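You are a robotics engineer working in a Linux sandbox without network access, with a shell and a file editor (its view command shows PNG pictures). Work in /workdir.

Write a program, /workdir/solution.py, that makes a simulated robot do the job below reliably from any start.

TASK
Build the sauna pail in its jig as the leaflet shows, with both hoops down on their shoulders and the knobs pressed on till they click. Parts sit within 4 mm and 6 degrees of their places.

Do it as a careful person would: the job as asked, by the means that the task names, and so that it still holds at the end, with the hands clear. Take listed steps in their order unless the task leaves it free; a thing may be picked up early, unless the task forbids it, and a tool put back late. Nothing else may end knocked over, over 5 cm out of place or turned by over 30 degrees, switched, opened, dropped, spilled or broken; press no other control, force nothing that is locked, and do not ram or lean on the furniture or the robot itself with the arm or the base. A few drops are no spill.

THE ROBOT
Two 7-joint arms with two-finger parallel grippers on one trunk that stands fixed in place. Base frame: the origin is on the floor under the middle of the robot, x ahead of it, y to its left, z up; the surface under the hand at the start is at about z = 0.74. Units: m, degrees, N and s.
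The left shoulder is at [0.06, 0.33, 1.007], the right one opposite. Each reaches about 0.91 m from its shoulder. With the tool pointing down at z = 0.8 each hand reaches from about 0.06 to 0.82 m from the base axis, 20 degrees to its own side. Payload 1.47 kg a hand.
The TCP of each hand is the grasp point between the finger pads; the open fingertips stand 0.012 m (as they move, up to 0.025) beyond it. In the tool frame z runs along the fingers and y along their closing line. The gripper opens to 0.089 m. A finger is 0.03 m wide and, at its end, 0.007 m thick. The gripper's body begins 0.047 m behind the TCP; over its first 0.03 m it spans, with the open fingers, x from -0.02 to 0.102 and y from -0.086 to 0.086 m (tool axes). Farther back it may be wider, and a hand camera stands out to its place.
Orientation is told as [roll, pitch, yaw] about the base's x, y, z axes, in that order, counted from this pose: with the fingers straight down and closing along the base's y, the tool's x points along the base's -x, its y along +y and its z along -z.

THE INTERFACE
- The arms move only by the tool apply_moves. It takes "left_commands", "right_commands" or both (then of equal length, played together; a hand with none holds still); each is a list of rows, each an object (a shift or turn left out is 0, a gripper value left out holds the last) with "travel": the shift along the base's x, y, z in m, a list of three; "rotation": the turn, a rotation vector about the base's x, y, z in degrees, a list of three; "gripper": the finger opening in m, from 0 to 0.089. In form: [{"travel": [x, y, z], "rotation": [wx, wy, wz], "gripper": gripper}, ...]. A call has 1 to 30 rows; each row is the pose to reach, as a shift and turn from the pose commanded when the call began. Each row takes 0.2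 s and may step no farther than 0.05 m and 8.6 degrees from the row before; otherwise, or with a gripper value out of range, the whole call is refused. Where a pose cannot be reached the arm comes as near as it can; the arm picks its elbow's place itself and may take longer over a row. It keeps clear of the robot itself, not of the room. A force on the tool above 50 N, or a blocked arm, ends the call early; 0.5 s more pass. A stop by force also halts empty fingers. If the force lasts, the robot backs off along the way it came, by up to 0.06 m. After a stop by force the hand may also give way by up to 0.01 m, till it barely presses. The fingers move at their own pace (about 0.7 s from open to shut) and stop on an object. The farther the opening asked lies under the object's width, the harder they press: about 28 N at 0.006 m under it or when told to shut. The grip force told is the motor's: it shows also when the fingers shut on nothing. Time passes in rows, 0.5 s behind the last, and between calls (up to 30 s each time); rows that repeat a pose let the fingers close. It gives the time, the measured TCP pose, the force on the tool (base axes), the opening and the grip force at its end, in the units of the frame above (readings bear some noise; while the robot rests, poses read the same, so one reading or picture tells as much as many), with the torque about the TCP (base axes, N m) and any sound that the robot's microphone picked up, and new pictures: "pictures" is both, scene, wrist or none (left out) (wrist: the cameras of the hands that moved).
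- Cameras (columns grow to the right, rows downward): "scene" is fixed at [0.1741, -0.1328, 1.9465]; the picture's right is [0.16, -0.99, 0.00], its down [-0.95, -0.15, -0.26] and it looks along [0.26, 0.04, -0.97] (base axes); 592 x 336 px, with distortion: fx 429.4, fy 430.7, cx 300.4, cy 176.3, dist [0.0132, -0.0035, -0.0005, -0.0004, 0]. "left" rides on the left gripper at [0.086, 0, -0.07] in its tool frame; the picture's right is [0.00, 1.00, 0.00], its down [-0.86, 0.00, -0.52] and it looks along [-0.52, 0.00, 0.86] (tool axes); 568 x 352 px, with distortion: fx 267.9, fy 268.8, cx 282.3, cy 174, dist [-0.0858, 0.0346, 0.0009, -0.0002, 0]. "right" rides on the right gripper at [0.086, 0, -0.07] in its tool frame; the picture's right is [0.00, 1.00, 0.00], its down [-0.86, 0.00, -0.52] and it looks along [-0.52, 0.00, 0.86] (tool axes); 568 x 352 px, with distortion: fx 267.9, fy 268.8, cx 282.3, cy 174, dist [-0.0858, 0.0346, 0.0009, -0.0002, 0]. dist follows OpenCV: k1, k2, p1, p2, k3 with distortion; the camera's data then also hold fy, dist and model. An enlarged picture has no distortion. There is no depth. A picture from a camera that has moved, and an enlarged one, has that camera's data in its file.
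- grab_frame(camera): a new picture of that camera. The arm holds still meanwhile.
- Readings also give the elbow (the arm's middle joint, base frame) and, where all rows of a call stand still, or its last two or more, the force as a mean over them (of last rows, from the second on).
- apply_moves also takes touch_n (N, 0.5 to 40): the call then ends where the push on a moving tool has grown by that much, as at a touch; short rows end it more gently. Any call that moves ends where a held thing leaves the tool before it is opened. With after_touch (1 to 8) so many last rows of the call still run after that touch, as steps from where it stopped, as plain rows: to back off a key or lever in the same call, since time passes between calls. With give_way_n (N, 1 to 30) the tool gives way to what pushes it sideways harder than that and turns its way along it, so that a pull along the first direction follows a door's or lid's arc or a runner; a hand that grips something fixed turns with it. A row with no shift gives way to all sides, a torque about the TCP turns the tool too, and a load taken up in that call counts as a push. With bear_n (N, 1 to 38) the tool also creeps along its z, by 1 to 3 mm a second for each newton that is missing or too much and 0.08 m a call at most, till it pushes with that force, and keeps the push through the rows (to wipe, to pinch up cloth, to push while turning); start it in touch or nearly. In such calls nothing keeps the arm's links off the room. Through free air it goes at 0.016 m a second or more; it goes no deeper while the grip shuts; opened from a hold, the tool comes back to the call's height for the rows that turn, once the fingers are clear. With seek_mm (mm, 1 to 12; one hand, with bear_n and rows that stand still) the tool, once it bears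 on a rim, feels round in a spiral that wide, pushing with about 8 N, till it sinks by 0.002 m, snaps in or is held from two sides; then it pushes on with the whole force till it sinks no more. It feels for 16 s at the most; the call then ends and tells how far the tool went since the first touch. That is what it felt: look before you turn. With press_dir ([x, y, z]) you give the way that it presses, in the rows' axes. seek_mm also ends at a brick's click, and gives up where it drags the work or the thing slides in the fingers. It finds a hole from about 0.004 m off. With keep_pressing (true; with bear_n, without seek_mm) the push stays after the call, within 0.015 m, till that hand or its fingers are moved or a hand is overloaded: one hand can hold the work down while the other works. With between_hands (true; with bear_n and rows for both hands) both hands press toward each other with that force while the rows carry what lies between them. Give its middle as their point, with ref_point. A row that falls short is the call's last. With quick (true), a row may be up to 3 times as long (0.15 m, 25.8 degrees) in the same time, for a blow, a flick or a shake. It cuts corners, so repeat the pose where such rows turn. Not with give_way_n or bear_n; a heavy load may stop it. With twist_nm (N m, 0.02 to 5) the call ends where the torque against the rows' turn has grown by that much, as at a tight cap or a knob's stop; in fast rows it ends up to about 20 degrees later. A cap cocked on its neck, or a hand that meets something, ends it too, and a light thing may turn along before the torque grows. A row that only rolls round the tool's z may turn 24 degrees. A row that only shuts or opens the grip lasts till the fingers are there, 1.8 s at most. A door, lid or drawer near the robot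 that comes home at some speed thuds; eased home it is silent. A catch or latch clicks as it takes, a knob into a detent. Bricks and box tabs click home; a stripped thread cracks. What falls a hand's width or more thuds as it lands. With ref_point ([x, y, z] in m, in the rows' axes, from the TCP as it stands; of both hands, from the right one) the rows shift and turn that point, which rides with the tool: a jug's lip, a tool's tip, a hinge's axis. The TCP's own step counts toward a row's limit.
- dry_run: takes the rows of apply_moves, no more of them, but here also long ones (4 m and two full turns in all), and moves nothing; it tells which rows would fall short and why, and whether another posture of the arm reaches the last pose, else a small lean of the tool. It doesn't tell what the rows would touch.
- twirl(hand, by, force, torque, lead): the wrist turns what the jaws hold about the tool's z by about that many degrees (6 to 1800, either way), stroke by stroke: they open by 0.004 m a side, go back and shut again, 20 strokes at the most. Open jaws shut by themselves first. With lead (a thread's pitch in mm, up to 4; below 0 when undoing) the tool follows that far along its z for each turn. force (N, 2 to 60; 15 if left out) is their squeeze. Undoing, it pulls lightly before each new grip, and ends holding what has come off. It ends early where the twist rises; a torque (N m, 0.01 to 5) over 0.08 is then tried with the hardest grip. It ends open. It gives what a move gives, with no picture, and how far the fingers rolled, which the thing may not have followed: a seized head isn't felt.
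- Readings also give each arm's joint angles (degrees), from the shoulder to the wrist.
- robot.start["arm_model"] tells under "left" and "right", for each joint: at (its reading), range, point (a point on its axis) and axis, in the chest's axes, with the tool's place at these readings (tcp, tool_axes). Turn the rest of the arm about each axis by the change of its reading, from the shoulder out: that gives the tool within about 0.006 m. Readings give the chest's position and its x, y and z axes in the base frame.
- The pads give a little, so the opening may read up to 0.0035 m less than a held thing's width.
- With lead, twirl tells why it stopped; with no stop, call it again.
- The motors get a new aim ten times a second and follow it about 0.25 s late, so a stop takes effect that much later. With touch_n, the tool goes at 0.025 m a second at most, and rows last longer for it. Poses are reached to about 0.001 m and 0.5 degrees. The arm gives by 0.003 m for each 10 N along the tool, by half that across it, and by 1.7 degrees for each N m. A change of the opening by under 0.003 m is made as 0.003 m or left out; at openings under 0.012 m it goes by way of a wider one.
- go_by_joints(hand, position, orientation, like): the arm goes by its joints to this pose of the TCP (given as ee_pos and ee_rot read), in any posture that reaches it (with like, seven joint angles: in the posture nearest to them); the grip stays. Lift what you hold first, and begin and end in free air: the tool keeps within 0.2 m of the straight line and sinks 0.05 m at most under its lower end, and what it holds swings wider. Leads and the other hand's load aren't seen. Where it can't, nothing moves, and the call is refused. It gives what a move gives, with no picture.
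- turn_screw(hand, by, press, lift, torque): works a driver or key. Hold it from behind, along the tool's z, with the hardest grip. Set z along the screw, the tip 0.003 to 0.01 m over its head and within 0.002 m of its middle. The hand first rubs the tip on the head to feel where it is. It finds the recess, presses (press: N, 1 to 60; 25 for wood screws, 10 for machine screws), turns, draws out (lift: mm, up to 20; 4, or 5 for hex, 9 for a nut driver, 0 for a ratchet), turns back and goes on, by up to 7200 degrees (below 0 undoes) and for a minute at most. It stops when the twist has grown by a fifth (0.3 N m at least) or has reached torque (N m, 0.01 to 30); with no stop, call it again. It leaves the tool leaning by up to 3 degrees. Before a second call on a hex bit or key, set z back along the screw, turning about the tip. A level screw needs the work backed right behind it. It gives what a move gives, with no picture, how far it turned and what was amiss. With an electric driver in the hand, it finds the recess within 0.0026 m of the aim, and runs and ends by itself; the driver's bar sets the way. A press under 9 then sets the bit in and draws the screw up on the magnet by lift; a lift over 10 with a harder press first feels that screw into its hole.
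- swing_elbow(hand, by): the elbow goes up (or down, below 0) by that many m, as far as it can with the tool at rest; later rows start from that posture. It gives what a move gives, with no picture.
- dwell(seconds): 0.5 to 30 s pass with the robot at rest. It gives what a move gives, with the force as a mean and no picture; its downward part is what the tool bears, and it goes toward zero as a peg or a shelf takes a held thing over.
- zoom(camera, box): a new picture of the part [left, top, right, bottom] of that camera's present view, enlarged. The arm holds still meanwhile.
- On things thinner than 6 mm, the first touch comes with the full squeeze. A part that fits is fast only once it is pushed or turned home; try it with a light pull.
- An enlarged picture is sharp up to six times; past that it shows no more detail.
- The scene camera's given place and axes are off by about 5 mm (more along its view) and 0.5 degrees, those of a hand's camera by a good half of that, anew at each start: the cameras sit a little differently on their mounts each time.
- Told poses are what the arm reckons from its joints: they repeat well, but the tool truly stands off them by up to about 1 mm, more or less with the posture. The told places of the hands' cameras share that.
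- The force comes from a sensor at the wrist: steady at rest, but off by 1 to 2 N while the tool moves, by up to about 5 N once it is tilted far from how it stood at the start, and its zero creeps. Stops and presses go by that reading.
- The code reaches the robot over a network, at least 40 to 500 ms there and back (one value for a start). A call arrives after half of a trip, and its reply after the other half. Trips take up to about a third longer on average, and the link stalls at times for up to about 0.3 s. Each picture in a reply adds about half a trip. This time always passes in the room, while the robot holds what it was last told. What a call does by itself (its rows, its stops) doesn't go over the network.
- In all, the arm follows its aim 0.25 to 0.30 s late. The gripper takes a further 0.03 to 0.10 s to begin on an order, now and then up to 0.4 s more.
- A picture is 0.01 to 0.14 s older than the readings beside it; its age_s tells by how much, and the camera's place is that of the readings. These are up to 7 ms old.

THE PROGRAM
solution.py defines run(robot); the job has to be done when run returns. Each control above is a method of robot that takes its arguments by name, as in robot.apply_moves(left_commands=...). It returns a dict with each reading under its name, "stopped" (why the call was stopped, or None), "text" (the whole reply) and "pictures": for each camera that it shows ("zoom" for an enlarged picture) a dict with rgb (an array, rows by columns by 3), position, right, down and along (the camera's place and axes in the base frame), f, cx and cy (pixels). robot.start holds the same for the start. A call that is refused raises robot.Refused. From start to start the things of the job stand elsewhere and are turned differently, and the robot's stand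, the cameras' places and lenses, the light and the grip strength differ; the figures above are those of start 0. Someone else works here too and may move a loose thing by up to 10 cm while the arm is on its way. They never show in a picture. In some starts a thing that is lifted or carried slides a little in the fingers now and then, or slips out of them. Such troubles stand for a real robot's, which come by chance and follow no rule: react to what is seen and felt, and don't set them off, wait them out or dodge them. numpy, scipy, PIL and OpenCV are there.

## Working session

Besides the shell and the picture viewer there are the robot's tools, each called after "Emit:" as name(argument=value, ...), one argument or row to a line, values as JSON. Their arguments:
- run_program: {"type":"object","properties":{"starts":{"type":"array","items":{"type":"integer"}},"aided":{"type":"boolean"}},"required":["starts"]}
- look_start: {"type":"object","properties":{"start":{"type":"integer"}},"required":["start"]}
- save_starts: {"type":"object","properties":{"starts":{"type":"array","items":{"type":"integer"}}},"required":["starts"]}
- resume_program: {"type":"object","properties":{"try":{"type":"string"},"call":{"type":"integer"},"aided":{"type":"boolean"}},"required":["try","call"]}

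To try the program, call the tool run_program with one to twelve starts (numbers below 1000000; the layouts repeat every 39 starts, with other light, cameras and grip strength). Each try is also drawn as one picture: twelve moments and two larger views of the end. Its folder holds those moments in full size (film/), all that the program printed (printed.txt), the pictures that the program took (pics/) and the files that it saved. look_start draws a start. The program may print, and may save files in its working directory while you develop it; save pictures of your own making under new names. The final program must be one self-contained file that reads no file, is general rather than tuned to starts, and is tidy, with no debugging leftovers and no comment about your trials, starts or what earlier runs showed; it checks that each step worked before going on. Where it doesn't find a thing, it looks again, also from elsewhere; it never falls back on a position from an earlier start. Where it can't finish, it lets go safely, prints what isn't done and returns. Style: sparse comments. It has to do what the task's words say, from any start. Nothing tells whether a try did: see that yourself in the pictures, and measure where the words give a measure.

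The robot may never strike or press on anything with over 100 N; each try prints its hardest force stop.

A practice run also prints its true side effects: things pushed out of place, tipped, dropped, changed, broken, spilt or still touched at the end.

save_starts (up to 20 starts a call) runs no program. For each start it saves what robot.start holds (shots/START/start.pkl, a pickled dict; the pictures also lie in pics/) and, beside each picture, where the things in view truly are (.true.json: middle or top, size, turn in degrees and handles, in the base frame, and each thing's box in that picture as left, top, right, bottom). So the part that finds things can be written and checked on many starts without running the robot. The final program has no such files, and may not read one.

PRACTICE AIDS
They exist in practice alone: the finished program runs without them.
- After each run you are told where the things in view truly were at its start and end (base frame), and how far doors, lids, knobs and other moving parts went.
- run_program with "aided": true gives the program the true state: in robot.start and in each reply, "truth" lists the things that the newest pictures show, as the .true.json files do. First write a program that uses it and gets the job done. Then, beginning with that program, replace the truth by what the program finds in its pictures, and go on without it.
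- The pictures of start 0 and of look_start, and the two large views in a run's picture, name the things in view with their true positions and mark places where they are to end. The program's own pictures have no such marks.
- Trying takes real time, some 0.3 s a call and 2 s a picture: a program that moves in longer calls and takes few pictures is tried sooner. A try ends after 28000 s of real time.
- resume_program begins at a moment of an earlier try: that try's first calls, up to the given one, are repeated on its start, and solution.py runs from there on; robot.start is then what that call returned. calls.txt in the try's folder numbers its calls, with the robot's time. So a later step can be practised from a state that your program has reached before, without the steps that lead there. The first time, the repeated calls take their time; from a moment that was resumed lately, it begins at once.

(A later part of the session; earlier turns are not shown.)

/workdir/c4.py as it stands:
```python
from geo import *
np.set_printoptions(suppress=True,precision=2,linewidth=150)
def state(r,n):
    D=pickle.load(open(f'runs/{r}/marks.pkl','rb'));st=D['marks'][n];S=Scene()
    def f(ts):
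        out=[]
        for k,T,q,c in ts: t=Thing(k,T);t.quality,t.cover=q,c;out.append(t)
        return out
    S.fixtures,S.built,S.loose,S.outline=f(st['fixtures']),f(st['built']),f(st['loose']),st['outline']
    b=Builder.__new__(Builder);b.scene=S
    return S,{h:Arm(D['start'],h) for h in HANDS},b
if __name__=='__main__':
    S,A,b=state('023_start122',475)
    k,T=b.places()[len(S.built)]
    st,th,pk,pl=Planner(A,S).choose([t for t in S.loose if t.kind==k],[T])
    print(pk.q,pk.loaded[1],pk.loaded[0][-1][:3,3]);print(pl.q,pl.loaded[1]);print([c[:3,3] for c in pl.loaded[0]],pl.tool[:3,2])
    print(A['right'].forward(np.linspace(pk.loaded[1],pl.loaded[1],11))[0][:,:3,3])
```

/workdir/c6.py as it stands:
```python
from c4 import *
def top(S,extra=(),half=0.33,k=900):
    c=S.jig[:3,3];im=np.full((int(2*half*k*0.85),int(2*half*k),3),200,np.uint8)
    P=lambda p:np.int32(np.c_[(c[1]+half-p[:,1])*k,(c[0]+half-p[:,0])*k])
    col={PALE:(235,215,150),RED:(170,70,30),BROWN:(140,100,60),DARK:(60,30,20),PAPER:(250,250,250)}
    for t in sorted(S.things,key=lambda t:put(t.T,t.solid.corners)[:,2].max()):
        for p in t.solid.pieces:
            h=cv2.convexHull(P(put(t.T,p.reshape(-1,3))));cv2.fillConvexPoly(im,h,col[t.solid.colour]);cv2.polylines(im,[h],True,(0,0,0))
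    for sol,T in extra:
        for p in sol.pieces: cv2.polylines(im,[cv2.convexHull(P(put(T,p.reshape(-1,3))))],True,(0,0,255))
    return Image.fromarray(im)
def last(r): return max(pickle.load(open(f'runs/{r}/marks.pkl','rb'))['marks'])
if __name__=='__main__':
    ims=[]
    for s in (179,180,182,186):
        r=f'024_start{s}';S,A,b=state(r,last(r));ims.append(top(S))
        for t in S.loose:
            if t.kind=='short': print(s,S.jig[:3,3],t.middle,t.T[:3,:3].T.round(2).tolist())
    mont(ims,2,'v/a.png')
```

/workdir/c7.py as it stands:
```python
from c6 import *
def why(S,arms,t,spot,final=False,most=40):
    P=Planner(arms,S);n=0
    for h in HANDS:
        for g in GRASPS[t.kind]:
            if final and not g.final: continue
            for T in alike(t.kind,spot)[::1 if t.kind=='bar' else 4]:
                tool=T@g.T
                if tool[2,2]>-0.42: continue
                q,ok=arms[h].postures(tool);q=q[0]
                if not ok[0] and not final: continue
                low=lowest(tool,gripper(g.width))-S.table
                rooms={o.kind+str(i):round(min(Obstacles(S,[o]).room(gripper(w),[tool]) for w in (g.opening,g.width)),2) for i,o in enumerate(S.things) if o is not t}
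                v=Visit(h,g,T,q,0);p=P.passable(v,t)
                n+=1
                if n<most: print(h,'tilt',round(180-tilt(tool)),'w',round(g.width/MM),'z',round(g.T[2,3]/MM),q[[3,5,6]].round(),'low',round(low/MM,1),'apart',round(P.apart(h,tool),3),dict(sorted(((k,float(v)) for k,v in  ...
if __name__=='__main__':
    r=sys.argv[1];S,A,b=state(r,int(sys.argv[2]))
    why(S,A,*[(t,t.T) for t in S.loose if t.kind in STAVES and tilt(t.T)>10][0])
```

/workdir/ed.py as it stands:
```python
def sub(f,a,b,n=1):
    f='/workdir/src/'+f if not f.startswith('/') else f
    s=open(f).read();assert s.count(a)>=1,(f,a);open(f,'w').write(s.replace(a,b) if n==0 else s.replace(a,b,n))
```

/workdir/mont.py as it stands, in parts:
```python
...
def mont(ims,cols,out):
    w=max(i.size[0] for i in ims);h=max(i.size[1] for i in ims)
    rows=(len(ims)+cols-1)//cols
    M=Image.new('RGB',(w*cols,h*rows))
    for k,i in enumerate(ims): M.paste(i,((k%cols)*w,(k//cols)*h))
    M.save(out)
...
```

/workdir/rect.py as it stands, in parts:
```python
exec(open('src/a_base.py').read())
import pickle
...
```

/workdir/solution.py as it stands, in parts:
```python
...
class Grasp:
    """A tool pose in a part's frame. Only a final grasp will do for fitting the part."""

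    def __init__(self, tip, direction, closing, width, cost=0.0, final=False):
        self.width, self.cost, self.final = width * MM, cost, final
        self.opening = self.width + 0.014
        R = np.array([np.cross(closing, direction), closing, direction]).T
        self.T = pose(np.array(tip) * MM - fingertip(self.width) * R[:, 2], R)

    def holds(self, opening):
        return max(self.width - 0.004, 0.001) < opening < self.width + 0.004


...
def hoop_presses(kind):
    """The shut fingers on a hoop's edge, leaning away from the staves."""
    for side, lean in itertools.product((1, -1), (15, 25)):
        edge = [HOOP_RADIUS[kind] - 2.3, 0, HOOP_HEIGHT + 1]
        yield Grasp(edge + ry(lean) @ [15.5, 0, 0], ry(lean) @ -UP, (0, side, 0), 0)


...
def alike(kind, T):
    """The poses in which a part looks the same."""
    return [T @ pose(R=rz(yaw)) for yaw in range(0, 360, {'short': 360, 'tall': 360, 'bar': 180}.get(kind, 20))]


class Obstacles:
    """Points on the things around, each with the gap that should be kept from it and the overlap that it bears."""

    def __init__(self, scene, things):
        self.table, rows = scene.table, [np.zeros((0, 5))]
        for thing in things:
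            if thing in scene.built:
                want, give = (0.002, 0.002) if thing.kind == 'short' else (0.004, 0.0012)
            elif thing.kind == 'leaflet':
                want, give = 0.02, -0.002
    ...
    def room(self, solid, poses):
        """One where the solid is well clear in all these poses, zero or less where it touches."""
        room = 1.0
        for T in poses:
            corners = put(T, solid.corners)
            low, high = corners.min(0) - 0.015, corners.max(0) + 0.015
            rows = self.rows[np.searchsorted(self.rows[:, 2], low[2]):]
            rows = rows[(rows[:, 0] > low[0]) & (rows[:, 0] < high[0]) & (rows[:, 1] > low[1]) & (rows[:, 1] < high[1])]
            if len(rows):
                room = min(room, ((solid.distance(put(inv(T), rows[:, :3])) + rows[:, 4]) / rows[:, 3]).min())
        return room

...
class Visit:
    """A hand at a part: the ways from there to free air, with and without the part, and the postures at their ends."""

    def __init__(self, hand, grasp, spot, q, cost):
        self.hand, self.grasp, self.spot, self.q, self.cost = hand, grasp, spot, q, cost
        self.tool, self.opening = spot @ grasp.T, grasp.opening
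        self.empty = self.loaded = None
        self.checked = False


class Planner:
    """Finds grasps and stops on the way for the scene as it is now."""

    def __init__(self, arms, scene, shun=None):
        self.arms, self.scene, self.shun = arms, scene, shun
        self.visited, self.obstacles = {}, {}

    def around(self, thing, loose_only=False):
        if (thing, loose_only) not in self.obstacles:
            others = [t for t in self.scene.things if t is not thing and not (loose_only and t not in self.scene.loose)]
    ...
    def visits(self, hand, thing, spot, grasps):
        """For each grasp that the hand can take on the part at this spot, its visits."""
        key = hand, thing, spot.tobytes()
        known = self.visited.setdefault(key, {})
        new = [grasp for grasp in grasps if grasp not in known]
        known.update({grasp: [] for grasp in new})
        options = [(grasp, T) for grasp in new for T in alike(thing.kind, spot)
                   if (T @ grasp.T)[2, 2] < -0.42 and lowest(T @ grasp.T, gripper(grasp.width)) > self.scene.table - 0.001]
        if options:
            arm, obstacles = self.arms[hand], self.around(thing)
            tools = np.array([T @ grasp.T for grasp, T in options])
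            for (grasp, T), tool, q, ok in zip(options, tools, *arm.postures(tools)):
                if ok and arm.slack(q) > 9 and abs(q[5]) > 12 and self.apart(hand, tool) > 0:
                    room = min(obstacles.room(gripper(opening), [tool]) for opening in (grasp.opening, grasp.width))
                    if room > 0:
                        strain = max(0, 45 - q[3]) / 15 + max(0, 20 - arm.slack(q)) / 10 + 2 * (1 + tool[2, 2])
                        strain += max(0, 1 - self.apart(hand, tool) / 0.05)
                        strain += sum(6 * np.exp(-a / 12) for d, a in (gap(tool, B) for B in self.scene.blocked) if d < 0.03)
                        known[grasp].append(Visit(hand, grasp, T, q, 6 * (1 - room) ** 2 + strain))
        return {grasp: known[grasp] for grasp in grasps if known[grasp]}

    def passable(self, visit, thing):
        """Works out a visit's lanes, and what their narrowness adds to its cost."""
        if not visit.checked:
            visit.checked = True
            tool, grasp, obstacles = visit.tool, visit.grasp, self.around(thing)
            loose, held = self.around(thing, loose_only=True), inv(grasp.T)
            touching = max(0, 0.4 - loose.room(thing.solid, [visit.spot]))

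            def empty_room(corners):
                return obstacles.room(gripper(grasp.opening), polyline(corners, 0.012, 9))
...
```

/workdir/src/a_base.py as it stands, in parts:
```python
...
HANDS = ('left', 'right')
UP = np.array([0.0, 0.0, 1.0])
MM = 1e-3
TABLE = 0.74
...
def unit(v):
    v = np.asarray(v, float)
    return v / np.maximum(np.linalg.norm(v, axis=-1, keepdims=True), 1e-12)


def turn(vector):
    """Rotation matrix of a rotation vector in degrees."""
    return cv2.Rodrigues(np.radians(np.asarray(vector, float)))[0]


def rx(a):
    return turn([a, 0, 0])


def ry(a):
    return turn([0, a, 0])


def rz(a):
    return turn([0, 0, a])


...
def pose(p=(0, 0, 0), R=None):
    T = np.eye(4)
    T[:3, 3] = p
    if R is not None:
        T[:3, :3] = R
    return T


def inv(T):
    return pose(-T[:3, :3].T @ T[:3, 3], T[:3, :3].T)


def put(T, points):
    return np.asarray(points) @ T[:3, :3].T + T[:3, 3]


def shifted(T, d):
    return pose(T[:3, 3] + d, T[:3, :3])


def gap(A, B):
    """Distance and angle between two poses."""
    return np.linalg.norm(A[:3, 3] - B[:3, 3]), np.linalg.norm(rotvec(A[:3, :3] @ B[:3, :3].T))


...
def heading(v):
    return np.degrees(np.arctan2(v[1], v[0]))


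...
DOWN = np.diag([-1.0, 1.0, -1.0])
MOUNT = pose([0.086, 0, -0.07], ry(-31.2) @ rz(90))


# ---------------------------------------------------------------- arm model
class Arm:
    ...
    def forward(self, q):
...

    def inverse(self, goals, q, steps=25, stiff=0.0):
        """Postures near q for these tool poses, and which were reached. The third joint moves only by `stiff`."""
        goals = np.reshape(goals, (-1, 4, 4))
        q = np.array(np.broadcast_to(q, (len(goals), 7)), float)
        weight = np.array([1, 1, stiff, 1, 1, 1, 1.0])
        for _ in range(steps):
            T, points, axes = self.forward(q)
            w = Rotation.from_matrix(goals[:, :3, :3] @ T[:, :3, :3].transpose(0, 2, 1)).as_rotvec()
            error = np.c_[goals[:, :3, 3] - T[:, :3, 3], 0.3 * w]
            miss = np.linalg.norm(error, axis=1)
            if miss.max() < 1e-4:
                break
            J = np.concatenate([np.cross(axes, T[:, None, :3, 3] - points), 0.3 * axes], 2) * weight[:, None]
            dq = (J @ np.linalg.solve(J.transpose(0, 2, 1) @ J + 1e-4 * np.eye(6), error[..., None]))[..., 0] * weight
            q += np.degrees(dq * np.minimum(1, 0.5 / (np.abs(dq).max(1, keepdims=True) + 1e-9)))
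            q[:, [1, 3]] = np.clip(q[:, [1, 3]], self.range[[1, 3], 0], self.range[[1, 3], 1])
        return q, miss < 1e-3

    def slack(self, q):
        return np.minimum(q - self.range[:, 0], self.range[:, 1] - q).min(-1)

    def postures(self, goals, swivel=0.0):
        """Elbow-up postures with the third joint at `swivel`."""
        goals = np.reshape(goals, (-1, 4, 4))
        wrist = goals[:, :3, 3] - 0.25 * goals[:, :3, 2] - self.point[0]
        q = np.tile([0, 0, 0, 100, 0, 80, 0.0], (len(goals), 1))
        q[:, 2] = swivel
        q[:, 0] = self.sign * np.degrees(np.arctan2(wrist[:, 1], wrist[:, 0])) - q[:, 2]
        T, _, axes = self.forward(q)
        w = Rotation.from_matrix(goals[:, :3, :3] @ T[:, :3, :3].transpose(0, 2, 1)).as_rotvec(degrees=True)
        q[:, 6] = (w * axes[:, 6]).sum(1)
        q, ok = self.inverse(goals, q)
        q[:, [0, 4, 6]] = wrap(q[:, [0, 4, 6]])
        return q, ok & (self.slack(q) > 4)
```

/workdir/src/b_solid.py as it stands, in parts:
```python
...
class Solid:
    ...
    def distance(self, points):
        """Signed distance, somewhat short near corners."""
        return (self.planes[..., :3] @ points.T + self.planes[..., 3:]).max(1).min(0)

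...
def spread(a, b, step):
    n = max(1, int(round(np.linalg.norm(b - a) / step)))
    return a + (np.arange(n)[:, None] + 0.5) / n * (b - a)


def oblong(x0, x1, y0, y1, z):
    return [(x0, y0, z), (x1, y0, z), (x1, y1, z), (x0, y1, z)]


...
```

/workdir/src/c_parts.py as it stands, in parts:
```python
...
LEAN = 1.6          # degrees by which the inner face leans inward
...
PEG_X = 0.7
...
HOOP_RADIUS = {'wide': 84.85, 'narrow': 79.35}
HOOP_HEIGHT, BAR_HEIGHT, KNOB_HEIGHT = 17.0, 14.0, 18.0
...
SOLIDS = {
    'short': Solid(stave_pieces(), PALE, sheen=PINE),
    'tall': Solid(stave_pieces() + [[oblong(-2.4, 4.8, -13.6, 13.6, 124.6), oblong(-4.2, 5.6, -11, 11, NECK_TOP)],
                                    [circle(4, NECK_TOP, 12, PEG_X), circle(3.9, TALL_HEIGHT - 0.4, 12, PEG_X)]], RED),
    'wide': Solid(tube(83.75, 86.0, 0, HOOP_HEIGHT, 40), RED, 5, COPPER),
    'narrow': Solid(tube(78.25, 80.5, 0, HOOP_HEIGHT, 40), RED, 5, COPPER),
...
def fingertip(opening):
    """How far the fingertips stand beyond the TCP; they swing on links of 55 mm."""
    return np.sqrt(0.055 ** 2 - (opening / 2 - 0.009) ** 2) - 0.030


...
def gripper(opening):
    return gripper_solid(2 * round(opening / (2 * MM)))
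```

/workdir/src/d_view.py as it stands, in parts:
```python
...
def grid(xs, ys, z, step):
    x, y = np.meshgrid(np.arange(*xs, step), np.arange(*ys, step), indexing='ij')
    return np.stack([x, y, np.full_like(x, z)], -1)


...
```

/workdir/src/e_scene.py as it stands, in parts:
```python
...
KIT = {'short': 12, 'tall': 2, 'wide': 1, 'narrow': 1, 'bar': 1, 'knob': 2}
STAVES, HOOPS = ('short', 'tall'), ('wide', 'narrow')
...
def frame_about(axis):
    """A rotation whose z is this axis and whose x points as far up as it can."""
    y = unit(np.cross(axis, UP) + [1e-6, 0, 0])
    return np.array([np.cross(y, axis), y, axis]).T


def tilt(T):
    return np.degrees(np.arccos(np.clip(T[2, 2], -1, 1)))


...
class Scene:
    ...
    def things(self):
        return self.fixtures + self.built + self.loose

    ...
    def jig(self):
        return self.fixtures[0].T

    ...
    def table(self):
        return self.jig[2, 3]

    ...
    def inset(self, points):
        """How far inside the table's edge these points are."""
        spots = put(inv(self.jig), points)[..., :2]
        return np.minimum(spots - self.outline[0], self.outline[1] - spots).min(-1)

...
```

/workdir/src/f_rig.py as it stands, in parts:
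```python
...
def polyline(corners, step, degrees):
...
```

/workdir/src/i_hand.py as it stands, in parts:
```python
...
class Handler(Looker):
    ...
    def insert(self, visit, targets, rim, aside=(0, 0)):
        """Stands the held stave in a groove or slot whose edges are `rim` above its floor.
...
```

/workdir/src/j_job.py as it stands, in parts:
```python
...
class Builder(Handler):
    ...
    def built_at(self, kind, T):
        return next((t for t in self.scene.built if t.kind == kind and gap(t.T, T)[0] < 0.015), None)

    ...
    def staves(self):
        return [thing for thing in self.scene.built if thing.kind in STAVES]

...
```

```bash
cd /workdir && cp -r src /tmp/src_024 && cp -r src v/src_024 && cat > /tmp/e.py <<'E'
import sys;sys.path.insert(0,'/workdir')
from ed import sub
sub('a_base.py','''MOUNT = pose([0.086, 0, -0.07], ry(-31.2) @ rz(90))
''','''MOUNT = pose([0.086, 0, -0.07], ry(-31.2) @ rz(90))
REACH = 0.636       # shoulder to wrist
''')
sub('a_base.py','''    def postures(self, goals, swivel=0.0):
        """Elbow-up postures with the third joint at `swivel`."""''','''    def stretch(self, T):
        """How far the wrist is from the shoulder in this tool pose."""
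        x, y, z = (T[:3, 3] - self.point[0]) @ T[:3, :3]
        return np.hypot(z - 0.247, np.hypot(x, y) - 0.076)

    def eased(self, T, pivot=None):
        """The tool pose, leaning toward the shoulder about a pivot as far as the reach demands."""
        pivot = T[:3, 3] if pivot is None else pivot
        axis = unit(np.cross(UP, self.point[0] - pivot))
        leans = (pose(pivot, turn(lean * axis)) @ shifted(T, -pivot) for lean in np.arange(0, 45, 0.5))
        return next((lean for lean in leans if self.stretch(lean) < REACH), T)

    def postures(self, goals):
        """Elbow-up postures for these tool poses, and which of them are possible."""''')
sub('a_base.py','''        q[:, 2] = swivel
        q[:, 0] = self.sign * np.degrees(np.arctan2(wrist[:, 1], wrist[:, 0])) - q[:, 2]
''','''        q[:, 0] = self.sign * np.degrees(np.arctan2(wrist[:, 1], wrist[:, 0]))
''')
sub('a_base.py','''    def inverse(self, goals, q, steps=25, stiff=0.0):
        """Postures near q for these tool poses, and which were reached. The third joint moves only by `stiff`."""''','''    def inverse(self, goals, q):
        """Postures near q for these tool poses, and which were reached. The third joint stays."""''')
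sub('a_base.py','''[1, 1, stiff, 1, 1, 1, 1.0])
        for _ in range(steps):''','''[1, 1, 0, 1, 1, 1, 1.0])
        for _ in range(25):''')
E
python /tmp/e.py; cat > src/g_plan.py <<'E'


# ---------------------------------------------------------------- planning

CEILING = TABLE + 0.26      # above this, nothing on the table is in the way
STAND_OFF = pose(-0.05 * UP)
ELBOW_ROOM = 0.13


class Grasp:
    """A tool pose in a part's frame. Only a final grasp will do for fitting the part."""

    def __init__(self, tip, direction, closing, width, cost=0.0, final=False):
        self.width, self.cost, self.final = width * MM, cost, final
        self.opening = self.width + 0.014 * bool(width)
        R = np.array([np.cross(closing, direction), closing, direction]).T
        self.T = pose(np.array(tip) * MM - fingertip(self.width) * R[:, 2], R)

    def holds(self, opening):
        return max(self.width - 0.004, 0.001) < opening < self.width + 0.004


def stave_grasps(kind):
    lean, centre, width = ry(-LEAN), (2.6, 0, 113.5), 11.6
    sections = [(72, -2.0, 12.3, 35.6), (106, -3.0, 8.5, 33.9), (48, -1.3, 13.7, 36.2), (16, -0.4, 16.6, 37.6)]
    if kind == 'tall':
        lean, centre, width = np.eye(3), (PEG_X, 0, 162), 9.0
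        sections.append((150, -3.3, 5.2, 24.6))
    for side, angle in itertools.product((1, -1), (0, 5, -5, 10, -10, 20, -20, 32, -32, 45, -45, 60, -60, 80, -80)):
        direction = lean @ rx(angle) @ -UP
        tip = centre + 11.5 * direction - [0, 9 * np.sin(np.radians(angle)), 0]
        yield Grasp(tip, direction, side * lean[:, 0], width, abs(angle) / 25, abs(angle) < 40)
    for z, inner, outer, width in sections:
        cost = 2 + abs(z - 72) / 30
        for side, way, angle in itertools.product((1, -1), (1, -1), (42, 54, 70, 90, 115)):
            direction = ry(-LEAN) @ rx(way * angle) @ -UP
            tip = [(inner + outer) / 2, 0, z] + 3 * direction
            yield Grasp(tip, direction, side * ry(-LEAN)[:, 0], outer - inner, cost + 0.5)
        for side, way, angle in itertools.product((1, -1), (1, -1), (15, 30, 42, 54, 70, 90, 110, 130)):
            direction = ry(way * angle) @ -UP
            corner = 15.5 * abs(direction[2])
            x = inner + 1.6 + corner if way > 0 else outer + 0.7 - corner
            x = x if angle > 20 else outer - 2
            slide = (outer - 2 - x) / np.tan(np.radians(way * angle)) if 20 < angle else 0
            if angle > 20 or z > 100:
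                yield Grasp((x, 0, z - slide), direction, (0, side, 0), width, cost)


def part_grasps(kind):
    if kind in STAVES:
        yield from stave_grasps(kind)
    elif kind in HOOPS:
        for side in (1, -1):
            yield Grasp((HOOP_RADIUS[kind] - 0.7, 0, 7), -UP, (side, 0, 0), 3.6, 0, True)
    else:
        slides = {0: 0, 20: 0.7, -20: 0.7, 55: 2, -55: 2} if kind == 'bar' else {0: 0, 8: 1.5, -8: 1.5}
        for (x, cost), angle in itertools.product(slides.items(), (0, 12, -12, 25, -25)):
            tip = x, 0, 2.5 + 14 * abs(np.sin(np.radians(angle)))
            yield Grasp(tip, ry(angle) @ -UP, (0, 1, 0), 22, cost + abs(angle) / 10, cost < 2)
    if kind == 'bar':
        for x, side in itertools.product((0, 40, -40), (1, -1)):
            yield Grasp((x, 2, BAR_HEIGHT / 2), (0, -1, 0), side * UP, BAR_HEIGHT, 3 + abs(x) / 40)
    if kind == 'knob':
        for way, angle in itertools.product((1, -1), (45, 57, 123, 135)):
            yield Grasp((0, 0, 7.5), ry(way * angle) @ -UP, (0, 1, 0), 22, 4)


def hoop_presses(kind):
    """The shut fingers on a hoop's edge, leaning away from the staves."""
    for side, lean in itertools.product((1, -1), (15, 25)):
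        edge = [HOOP_RADIUS[kind] - 2.3, 0, HOOP_HEIGHT + 1]
        yield Grasp(edge + ry(lean) @ [15.5, 0, 0], ry(lean) @ -UP, (0, side, 0), 0)


def touches(thing, along):
    """The shut fingers on the middle of a lying part's top."""
    skin, middle = thing.skin(), thing.middle[:2]
    top = [*middle, skin[np.linalg.norm(skin[:, :2] - middle, axis=1) < 0.008, 2].max()]
    corners = np.array(oblong(-15.5, 15.5, -7, 7, 0)) * MM
    for yaw, roll, pitch in itertools.product((0, 90, 180, 270), (0, 15, -15, 28, -28), (0, 25, -25)):
        R = rz(heading(along)) @ turn([roll, pitch, 0]) @ rz(yaw) @ DOWN
        tips = corners @ R.T
        tip = top - tips[tips[:, 2] < tips[:, 2].min() + MM].mean(0)
        R = thing.T[:3, :3].T @ R
        yield Grasp(put(inv(thing.T), tip) / MM, R[:, 2], R[:, 1], 0, (abs(roll) + abs(pitch)) / 20)


GRASPS = {kind: [grasp for grasp in part_grasps(kind)
                 if gripper(grasp.opening).distance(put(inv(grasp.T), SOLIDS[kind].skin)).min() > 0.003] for kind in KIT}
PRESSES = {kind: list(hoop_presses(kind)) for kind in HOOPS}
PRESSES['knob'] = [Grasp((0, 0, KNOB_HEIGHT + 8), ry(lean) @ -UP, (0, 1, 0), 0, abs(lean) / 3) for lean in (0, 10, -10)]


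def stances(kind, upright):
    """Ways to leave a part on the table: its turn and height when it is let go, and its turn at rest."""
    if kind in STAVES:
        lying = ry(-88.4), ry(93.5), ry(90) @ rz(102.9), ry(90) @ rz(-102.9)
        return [(ry(-1.3), 0, np.eye(3))] if upright else [(R, 0, R) for R in lying]
    if kind == 'knob':
        return [(R, height, R) for R in [np.eye(3) if upright else ry(-90)] for height in (0, 0.006)]
    return [(np.eye(3), 0, np.eye(3))] + [(rx(47), 0, np.eye(3))] * (kind == 'bar')


def alike(kind, T):
    """The poses in which a part looks the same."""
    if kind == 'knob' and 45 < tilt(T) < 135:
        T = pose(T[:3, 3], frame_about(T[:3, 2]))
    return [T @ pose(R=rz(yaw)) for yaw in range(0, 360, {'short': 360, 'tall': 360, 'bar': 180}.get(kind, 20))]


class Obstacles:
    """Points on the things around, each with the gap that should be kept from it and the overlap that it bears."""

    def __init__(self, scene, things):
        self.table, rows = scene.table, [np.zeros((0, 5))]
        for thing in things:
            if thing in scene.built:
                want, give = (0.002, 0.002) if thing.kind == 'short' else (0.004, 0.0012)
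            elif thing.kind == 'leaflet':
                want, give = 0.02, -0.002
            elif thing.kind in STAVES and tilt(thing.T) < 60:
                want, give = 0.009, -0.001
            else:
                want, give = 0.003, 0.0
            points = thing.skin()
            rows.append(np.c_[points, np.tile([want, give], (len(points), 1))])
        rows = np.concatenate(rows)
        self.rows = rows[np.argsort(rows[:, 2])]

    def room(self, solid, poses):
        """One where the solid is well clear in all these poses, zero or less where it touches."""
        room = 1.0
        for T in poses:
            corners = put(T, solid.corners)
            low, high = corners.min(0) - 0.015, corners.max(0) + 0.015
            rows = self.rows[np.searchsorted(self.rows[:, 2], low[2]):]
            rows = rows[(rows[:, 0] > low[0]) & (rows[:, 0] < high[0]) & (rows[:, 1] > low[1]) & (rows[:, 1] < high[1])]
            if len(rows):
                room = min(room, ((solid.distance(put(inv(T), rows[:, :3])) + rows[:, 4]) / rows[:, 3]).min())
        return room

    def clear_of_arm(self, arm, q):
        _, joints, _ = arm.forward(q)
        points = np.r_[spread(joints[0, 3], joints[0, 4], 0.03), spread(joints[0, 4], joints[0, 6], 0.03)]
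        rows = self.rows[np.searchsorted(self.rows[:, 2], points[:, 2].min() - 0.075):, :3]
        return points[:, 2].min() > self.table + 0.09 and not (len(rows) and cKDTree(points).query(rows)[0].min() < 0.075)


def lowest(T, solid):
    return put(T, solid.corners)[:, 2].min()


class Visit:
    """A hand at a part: the ways from there to free air, with and without the part, and the postures at their ends."""

    def __init__(self, hand, grasp, spot, q, cost):
        self.hand, self.grasp, self.spot, self.q, self.cost = hand, grasp, spot, q, cost
        self.tool, self.opening, self.rest = spot @ grasp.T, grasp.opening, spot
        self.empty = self.loaded = None
        self.checked = False


class Planner:
    """Finds grasps and stops on the way for the scene as it is now."""

    def __init__(self, arms, scene, shun=None):
        self.arms, self.scene, self.shun = arms, scene, shun
        self.visited, self.obstacles, self.cleared = {}, {}, {}

    def around(self, thing, loose_only=False):
        if (thing, loose_only) not in self.obstacles:
            others = [t for t in self.scene.things if t is not thing and not (loose_only and t not in self.scene.loose)]
            self.obstacles[thing, loose_only] = Obstacles(self.scene, others)
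        return self.obstacles[thing, loose_only]

    def apart(self, hand, T):
        """By how much the gripper keeps clear of the trunk and both arms' columns."""
        corners = put(T, gripper(0.05).corners)
        trunk = np.maximum(corners[:, 0] - 0.1, np.abs(corners[:, 1]) - 0.33).min()
        return min(trunk, *(np.linalg.norm((corners - arm.point[0])[:, :2], axis=1).min() - (0.125 if name == hand else 0.19)
                            for name, arm in self.arms.items()))

    def lane(self, hand, corners, q, outline):
        """The way on from these tool poses, straight up until the outline clears the ceiling; and the posture there."""
        arm, T = self.arms[hand], corners[-1]
        points = put(T, outline)
        pivot, gate, rise = points[points[:, 2] < points[:, 2].min() + 0.005].mean(0), T, 0.0
        for _ in range(2):
            rise += max(CEILING - put(gate, outline)[:, 2].min(), 0)
            gate = arm.eased(shifted(T, rise * UP), pivot + rise * UP)
        top = next((top for top in (shifted(T, h * UP) for h in np.linspace(rise, 0, 27)) if arm.stretch(top) < REACH), T)
        way = corners + [top, gate]
        postures, ok = arm.inverse(np.array(way), q)
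        smooth = np.abs(postures - q)[:, 4].max() < 60 and (postures[:, 5] * np.sign(q[5])).min() > 8
        if ok.all() and smooth and arm.slack(postures).min() > 7 and min(self.apart(hand, T) for T in way) > -0.005:
            return way, postures[-1]

    def visits(self, hand, thing, spot, grasps):
        """For each grasp that the hand can take on the part at this spot, its visits."""
        known = self.visited.setdefault((hand, thing, spot.tobytes()), {})
        new = [grasp for grasp in grasps if grasp not in known]
        known.update({grasp: [] for grasp in new})
        options = [(grasp, T) for T in alike(thing.kind, spot) for grasp in new
                   if (T @ grasp.T)[2, 2] < -0.42 and lowest(T @ grasp.T, gripper(grasp.width)) > self.scene.table - 0.001]
        if options:
            arm, obstacles = self.arms[hand], self.around(thing)
            tools = np.array([T @ grasp.T for grasp, T in options])
            for (grasp, T), tool, q, ok in zip(options, tools, *arm.postures(tools)):
                if ok and arm.slack(q) > 9 and abs(q[5]) > 12 and arm.stretch(tool) < REACH and self.apart(hand, tool) > 0:
                    room = min(obstacles.room(gripper(opening), [tool]) for opening in (grasp.opening, grasp.width))
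                    if room > 0:
                        strain = max(0, 55 - q[3]) / 15 + max(0, 20 - arm.slack(q)) / 10 + 2 * (1 + tool[2, 2])
                        strain += max(0, 1 - self.apart(hand, tool) / 0.05)
                        strain += sum(6 * np.exp(-a / 12) for d, a in (gap(tool, B) for B in self.scene.blocked) if d < 0.03)
                        known[grasp].append(Visit(hand, grasp, T, q, 6 * (1 - room) ** 2 + strain))
        return {grasp: known[grasp] for grasp in grasps if known[grasp]}

    def passable(self, visit, thing):
        """Works out a visit's lanes, and what their narrowness adds to its cost."""
        if not visit.checked:
            visit.checked = True
            room = self.empty_room(visit, thing)
            if room > 0 and visit.grasp.width:
                room = min(room, self.loaded_room(visit, thing))
            visit.cost += 3 * (1 - room) ** 2 if room > 0 else np.inf
        return visit.cost < np.inf

    def empty_room(self, visit, thing):
        arm, obstacles, tool = self.arms[visit.hand], self.around(thing), visit.tool
        hand = gripper(visit.grasp.opening)
        lane = self.lane(visit.hand, [tool, arm.eased(tool @ STAND_OFF)], visit.q, hand.corners)
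        room = obstacles.room(hand, polyline(lane[0], 0.012, 9)) if lane and obstacles.clear_of_arm(arm, visit.q) else 0
        if room > 0:
            visit.empty, way = lane, polyline(lane[0][:2], 0.012, 9)
            for opening in visit.grasp.opening + np.array([0.008, 0.016]):
                if obstacles.room(gripper(opening), way) >= 1 and lowest(tool, gripper(opening)) > self.scene.table:
                    visit.opening = opening
        return room

    def loaded_room(self, visit, thing):
        obstacles, loose = self.around(thing), self.around(thing, loose_only=True)
        tool, hand, held = visit.tool, gripper(visit.grasp.width), inv(visit.grasp.T)
        lifted = self.arms[visit.hand].eased(shifted(tool, 0.03 * UP))
        visit.loaded = self.lane(visit.hand, [tool, lifted], visit.q, np.r_[hand.corners, put(held, thing.solid.corners)])
        if not visit.loaded:
            return 0
        way = polyline(visit.loaded[0], 0.012, 9)[1:]
        touching = max(0, 0.4 - loose.room(thing.solid, [visit.spot]))
        return min(obstacles.room(hand, way), obstacles.room(thing.solid, [T @ held for T in way[::2]]) + 1,
                   loose.room(thing.solid, [T @ held for T in way]) + touching)

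    def reachable(self, thing, spot, grasps):
        return any(self.passable(visit, thing) for hand in HANDS
                   for visits in self.visits(hand, thing, spot, grasps).values() for visit in visits)

    def transfer(self, thing, start, spot, grasps):
        """The best way to take a part from one pose to another in one of these grasps: cost, pick and place."""
        options = []
        for hand in HANDS:
            picks = self.visits(hand, thing, start, grasps)
            hopeful = [grasp for grasp in picks if min(visit.cost for visit in picks[grasp]) < np.inf]
            for grasp, places in self.visits(hand, thing, spot, hopeful).items():
                options += [(grasp.cost + a.cost + b.cost, a, b) for a in picks[grasp] for b in places]
        best = None
        for cost, a, b in sorted(options, key=lambda option: option[0]):
            if cost == np.inf or best and cost > best[0] - 0.3:
                break
            if self.passable(b, thing) and self.passable(a, thing):
                cost = a.grasp.cost + a.cost + b.cost
                best = (cost, a, b) if not best or cost < best[0] else best
        return best

    def clearings(self, thing, upright):
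        """Free places on the table, first those that both hands reach well: poses to let go in, and poses at rest."""
        if (thing, upright) in self.cleared:
            return self.cleared[thing, upright]
        scene, solid, spots = self.scene, thing.solid, self.cleared.setdefault((thing, upright), [])
        points = put(scene.jig, grid((-0.2, 0.25), (-0.62, 0.63), 0.0, 0.02).reshape(-1, 3))
        free = cKDTree(self.around(thing).rows[:, :2]).query(points[:, :2], distance_upper_bound=0.2)[0]
        free = np.minimum(free, scene.inset(points) - 0.05) * (np.linalg.norm(points - scene.jig[:3, 3], axis=1) > 0.12)
        reach = np.array([np.linalg.norm((points - arm.point[0])[:, :2], axis=1) for arm in self.arms.values()])
        worth = np.minimum(free, solid.radius + 0.04) - 0.2 * np.maximum(reach.max(0) - 0.58, 0)
        worth[(free < 0.035) | (reach.min(0) < 0.27)] = -1
        if self.shun:
            worth[cKDTree(self.shun.skin()).query(points)[0] < ELBOW_ROOM + solid.radius] = -1

        def on_table(point, R):
            T = pose(point - R @ solid.middle, R)
            return shifted(T, (scene.table - lowest(T, solid)) * UP)

        while worth.max() > -1 and len(spots) < 100:
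            point = points[worth.argmax()]
            worth[np.linalg.norm(points - point, axis=1) < 0.07] = -1
            for (R, height, resting), yaw in itertools.product(stances(thing.kind, upright), range(0, 360, 45)):
                T, rest = shifted(on_table(point, rz(yaw) @ R), height * UP), on_table(point, rz(yaw) @ resting)
                if not (yaw and upright and thing.kind in (*HOOPS, 'knob')) and scene.inset(put(T, solid.corners)).min() > 0.01 \
                        and self.around(thing).room(solid, [T, rest]) >= 1:
                    spots.append((T, rest))
        return spots

    def route(self, thing, start, goals, stops):
        """The first transfer of a way to one of the goals with this many stops; the last stop is upright."""
        grasps = GRASPS[thing.kind]
        if stops == 0:
            ways = [self.transfer(thing, start, goal, [grasp for grasp in grasps if grasp.final]) for goal in goals]
            return min(filter(None, ways), key=lambda way: way[0], default=None) if goals else (0,)
        best, tried = None, 0
        for spot, rest in self.clearings(thing, stops == 1) if self.reachable(thing, start, grasps) else ():
            way = self.transfer(thing, start, spot, grasps)
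            if way and (not best or way[0] < best[0]):
                onward = self.route(thing, rest, goals, stops - 1)
                if onward and (not best or way[0] + onward[0] < best[0]):
                    best, way[2].rest = (way[0] + onward[0], *way[1:]), rest
            tried += bool(best)
            if tried > 24 / stops:
                break
        return best

    def choose(self, things, goals):
        """Of these parts the one that is easiest to bring nearer to a goal: cost, stops, part, pick and place."""
        finals = [grasp for thing in things[:1] for grasp in GRASPS[thing.kind] if grasp.final]
        if goals and not any(self.reachable(thing, goal, finals) for goal in goals for thing in things[:2]):
            return None
        options = []
        for stops in range(0 if goals else 1, 3):
            for thing in things:
                way = self.route(thing, thing.T, goals, stops)
                if way:
                    options.append((way[0] + 5 * stops + 10 * max(0, 0.3 - thing.quality), stops, thing, *way[1:]))
                if stops and options and min(option[0] for option in options) < 5 * stops + 5:
                    break
            if options and min(option[0] for option in options) < 5 * stops + 9:
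                break
        return min(options, key=lambda option: option[0], default=None)

    def drag(self, thing):
        """How to slide a lying part to where it can be picked up: the visit, and the tool's way along the table."""
        along = thing.T[:3, 0 if thing.kind == 'bar' else 2]
        if thing.kind not in (*STAVES, 'bar') or abs(along[2]) > 0.5:
            return None
        obstacles, loose, grasps = self.around(thing), self.around(thing, loose_only=True), list(touches(thing, along))
        along, options = unit(along * [1, 1, 0]), []
        shifts = itertools.product(np.arange(-4, 5) * 0.035, (0, 0.016, -0.016, 0.035, -0.035, 0.06, -0.06))
        for a, b in sorted(shifts, key=lambda shift: np.hypot(*shift))[1:]:
            steps = [0, a * along, a * along + b * np.cross(UP, along)]
            way = polyline([shifted(thing.T, step) for step in steps], 0.01, 9)
            if self.scene.inset(put(way[-1], thing.solid.middle)) < 0.035 \
                    or obstacles.room(thing.solid, way) < min(obstacles.room(thing.solid, way[:1]), 0) - 1 \
                    or loose.room(thing.solid, way) < min(loose.room(thing.solid, way[:1]), 0.5) - 0.1:
                continue
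            slide = self.transfer(thing, thing.T, way[-1], grasps)
            if slide and gap(slide[1].tool, slide[2].tool)[1] < 1:
                tools = [shifted(slide[1].tool, step) for step in steps]
                lift = self.transfer(thing, way[-1], way[-1], GRASPS[thing.kind])
                if lift and obstacles.room(gripper(0), polyline(tools, 0.01, 9)) > 0.3:
                    options.append((slide[0] + lift[0] + 20 * np.hypot(a, b), way[-1], slide[1], tools))
        for _, end, visit, tools in sorted(options, key=lambda option: option[0])[:6]:
            if self.route(thing, end, [], 1) or self.route(thing, end, [], 2):
                return visit, tools
E
cat > /tmp/a.py <<'E'
import sys;sys.path.insert(0,'/workdir')
from c6 import *
print({k:len(v) for k,v in GRASPS.items()},{k:len(list(part_grasps(k))) for k in KIT},{k:sum(g.final for g in v) for k,v in GRASPS.items()})
ims=[]
for r in ('024_start179','024_start180','024_start182','024_start186','022_start61'):
    S,A,b=state(r,last(r));k,T=[(k,T) for k,T in b.places() if not b.built_at(k,T)][0]
    ts=[t for t in S.loose if t.kind==k];t0=time.time();c=Planner(A,S).choose(ts,[T]);t1=time.time()
    print(r,k,len(ts),c and (round(c[0],1),c[1],c[3].cost,c[4].cost),round(t1-t0,1))
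    d=Planner(A,S).drag(ts[0]);print('  drag',d and (d[0].hand,d[0].cost,round(180-tilt(d[0].tool)),[(x-d[1][0])[:2,3] for x in d[1][1:]]),round(time.time()-t1,1))
    ims.append(top(S,[(gripper(c[3].grasp.width),c[3].tool),(ts[0].solid,c[4].spot)] if c else [(gripper(0),d[1][0]),(ts[0].solid,shifted(ts[0].T,(d[1][-1]-d[1][0])[:3,3]))] if d else [],k=700))
mont(ims,3,'v/a.png')
E
python /tmp/a.py
```

```text
{'short': 223, 'tall': 248, 'wide': 2, 'narrow': 2, 'bar': 31, 'knob': 23} {'short': 226, 'tall': 278, 'wide': 2, 'narrow': 2, 'bar': 31, 'knob': 23} {'short': 18, 'tall': 18, 'wide': 2, 'narrow': 2, 'bar': 15, 'knob': 15}
024_start179 short 1 None 0.2
  drag ('right', np.float64(0.23410477669928675), 28, [array([-0.1,  0. ]), array([-0.1 ,  0.02])]) 6.8
024_start180 short 1 None 0.2
  drag ('right', np.float64(0.06814833315151625), 15, [array([0.03, 0.  ]), array([0.03, 0.02])]) 9.1
024_start182 short 1 None 0.1
  drag ('right', np.float64(3.9968028886505635e-15), 0, [array([ 0.02, -0.1 ]), array([ 0.02, -0.1 ])]) 3.6
024_start186 short 1 None 0.2
  drag ('left', np.float64(1.7763568394002505e-15), 0, [array([0., 0.]), array([-0.  ,  0.02])]) 3.0
022_start61 short 1 None 0.3
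  drag ('left', np.float64(0.06814837037864341), 15, [array([-0.1,  0. ]), array([-0.11, -0.03])]) 8.4
```

View /workdir/v/a.png

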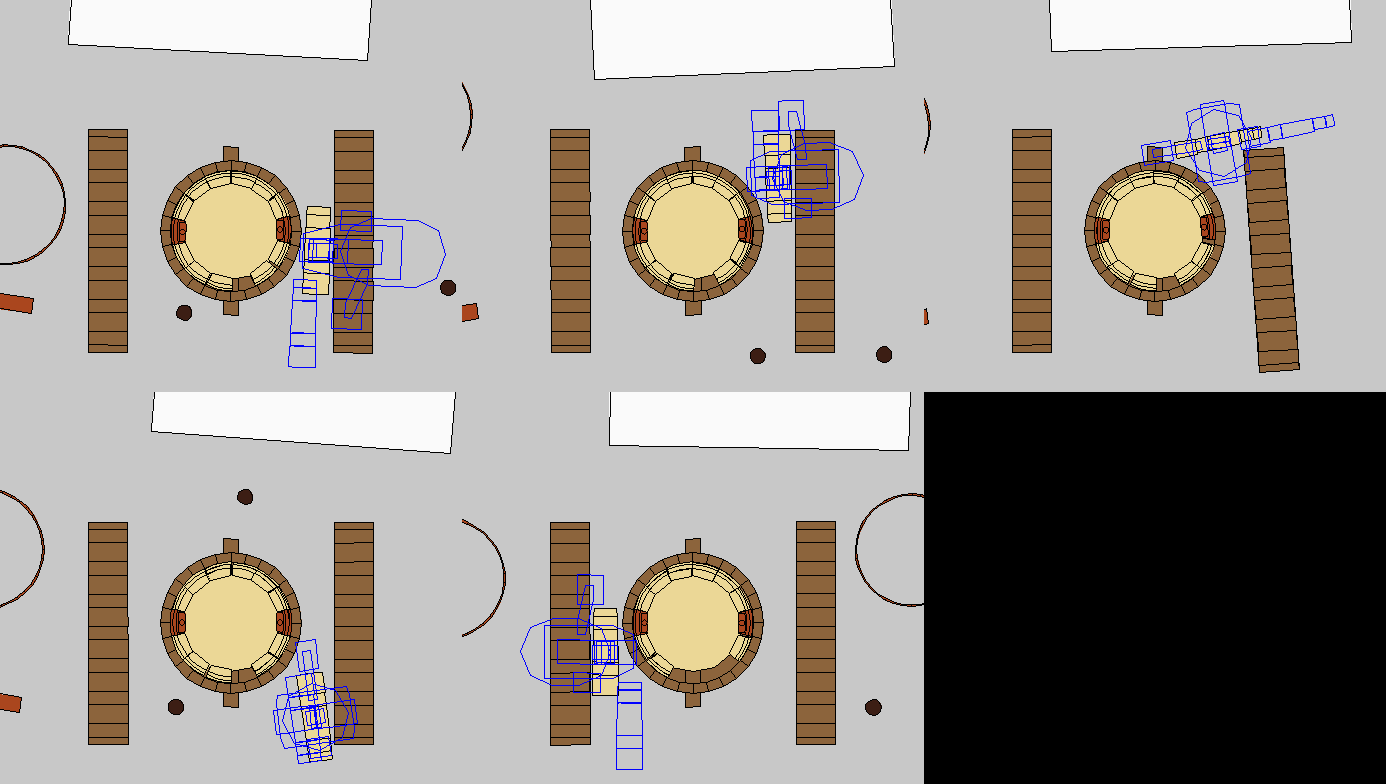

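```bash
cd /workdir && python c7.py 024_start182 $(python -c "from c6 import *;print(last('024_start182'))") | cut -c1-170 | head -40
```

```text
right tilt 24 w 14 z 80 [23. 95. 82.] low 4.4 apart 0.472 {} False False False
right tilt 13 w 14 z 72 [38. 86. 88.] low 9.4 apart 0.471 {} True True True
right tilt 28 w 14 z 63 [38. 87. 98.] low 3.4 apart 0.468 {} True True True
right tilt 24 w 14 z 80 [ 23.  95. -98.] low 4.4 apart 0.472 {} False False False
right tilt 13 w 14 z 72 [ 38.  86. -92.] low 9.4 apart 0.471 {} True True True
right tilt 28 w 14 z 63 [ 38.  87. -82.] low 3.4 apart 0.468 {} True True True
right tilt 13 w 12 z 106 [33. 88. 85.] low 9.1 apart 0.473 {'rack4': 0.16} True True True
right tilt 28 w 12 z 97 [41. 85. 97.] low 3.1 apart 0.468 {'rack4': -1.09} False False False
right tilt 13 w 12 z 106 [ 33.  88. -95.] low 9.1 apart 0.473 {'rack4': 0.16} True True True
right tilt 28 w 12 z 97 [ 41.  85. -83.] low 3.1 apart 0.468 {'rack4': -1.09} False False False
right tilt 24 w 15 z 56 [35. 89. 82.] low 4.3 apart 0.469 {} True True True
right tilt 13 w 15 z 48 [39. 85. 90.] low 9.3 apart 0.47 {} True True True
right tilt 28 w 15 z 39 [33. 90. 99.] low 3.4 apart 0.469 {'short11': -1.42, 'short13': 0.42} False False False
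right tilt 24 w 15 z 56 [ 35.  89. -98.] low 4.3 apart 0.469 {} True True True
right tilt 13 w 15 z 48 [ 39.  85. -90.] low 9.3 apart 0.47 {} True True True
right tilt 28 w 15 z 39 [ 34.  90. -81.] low 3.4 apart 0.469 {'short11': -1.42, 'short13': 0.42} False False False
right tilt 38 w 17 z 29 [38. 89. 78.] low 1.4 apart 0.464 {'rim1': 0.44} True True True
right tilt 24 w 17 z 24 [41. 85. 83.] low 4.8 apart 0.467 {'rim1': 0.09} True True True
right tilt 13 w 17 z 16 [40. 85. 92.] low 9.7 apart 0.469 {'short11': -1.27, 'rim1': 0.09} False False False
right tilt 50 w 17 z 32 [  32.   94. -105.] low -0.5 apart 0.461 {'rim1': 0.8} True True True
right tilt 38 w 17 z 29 [  38.   89. -102.] low 1.4 apart 0.464 {'rim1': 0.44} True True True
right tilt 24 w 17 z 24 [ 41.  85. -97.] low 4.8 apart 0.467 {'rim1': 0.09} True True True
right tilt 13 w 17 z 16 [ 40.  85. -88.] low 9.7 apart 0.469 {'short11': -1.27, 'rim1': 0.09} False False False
```

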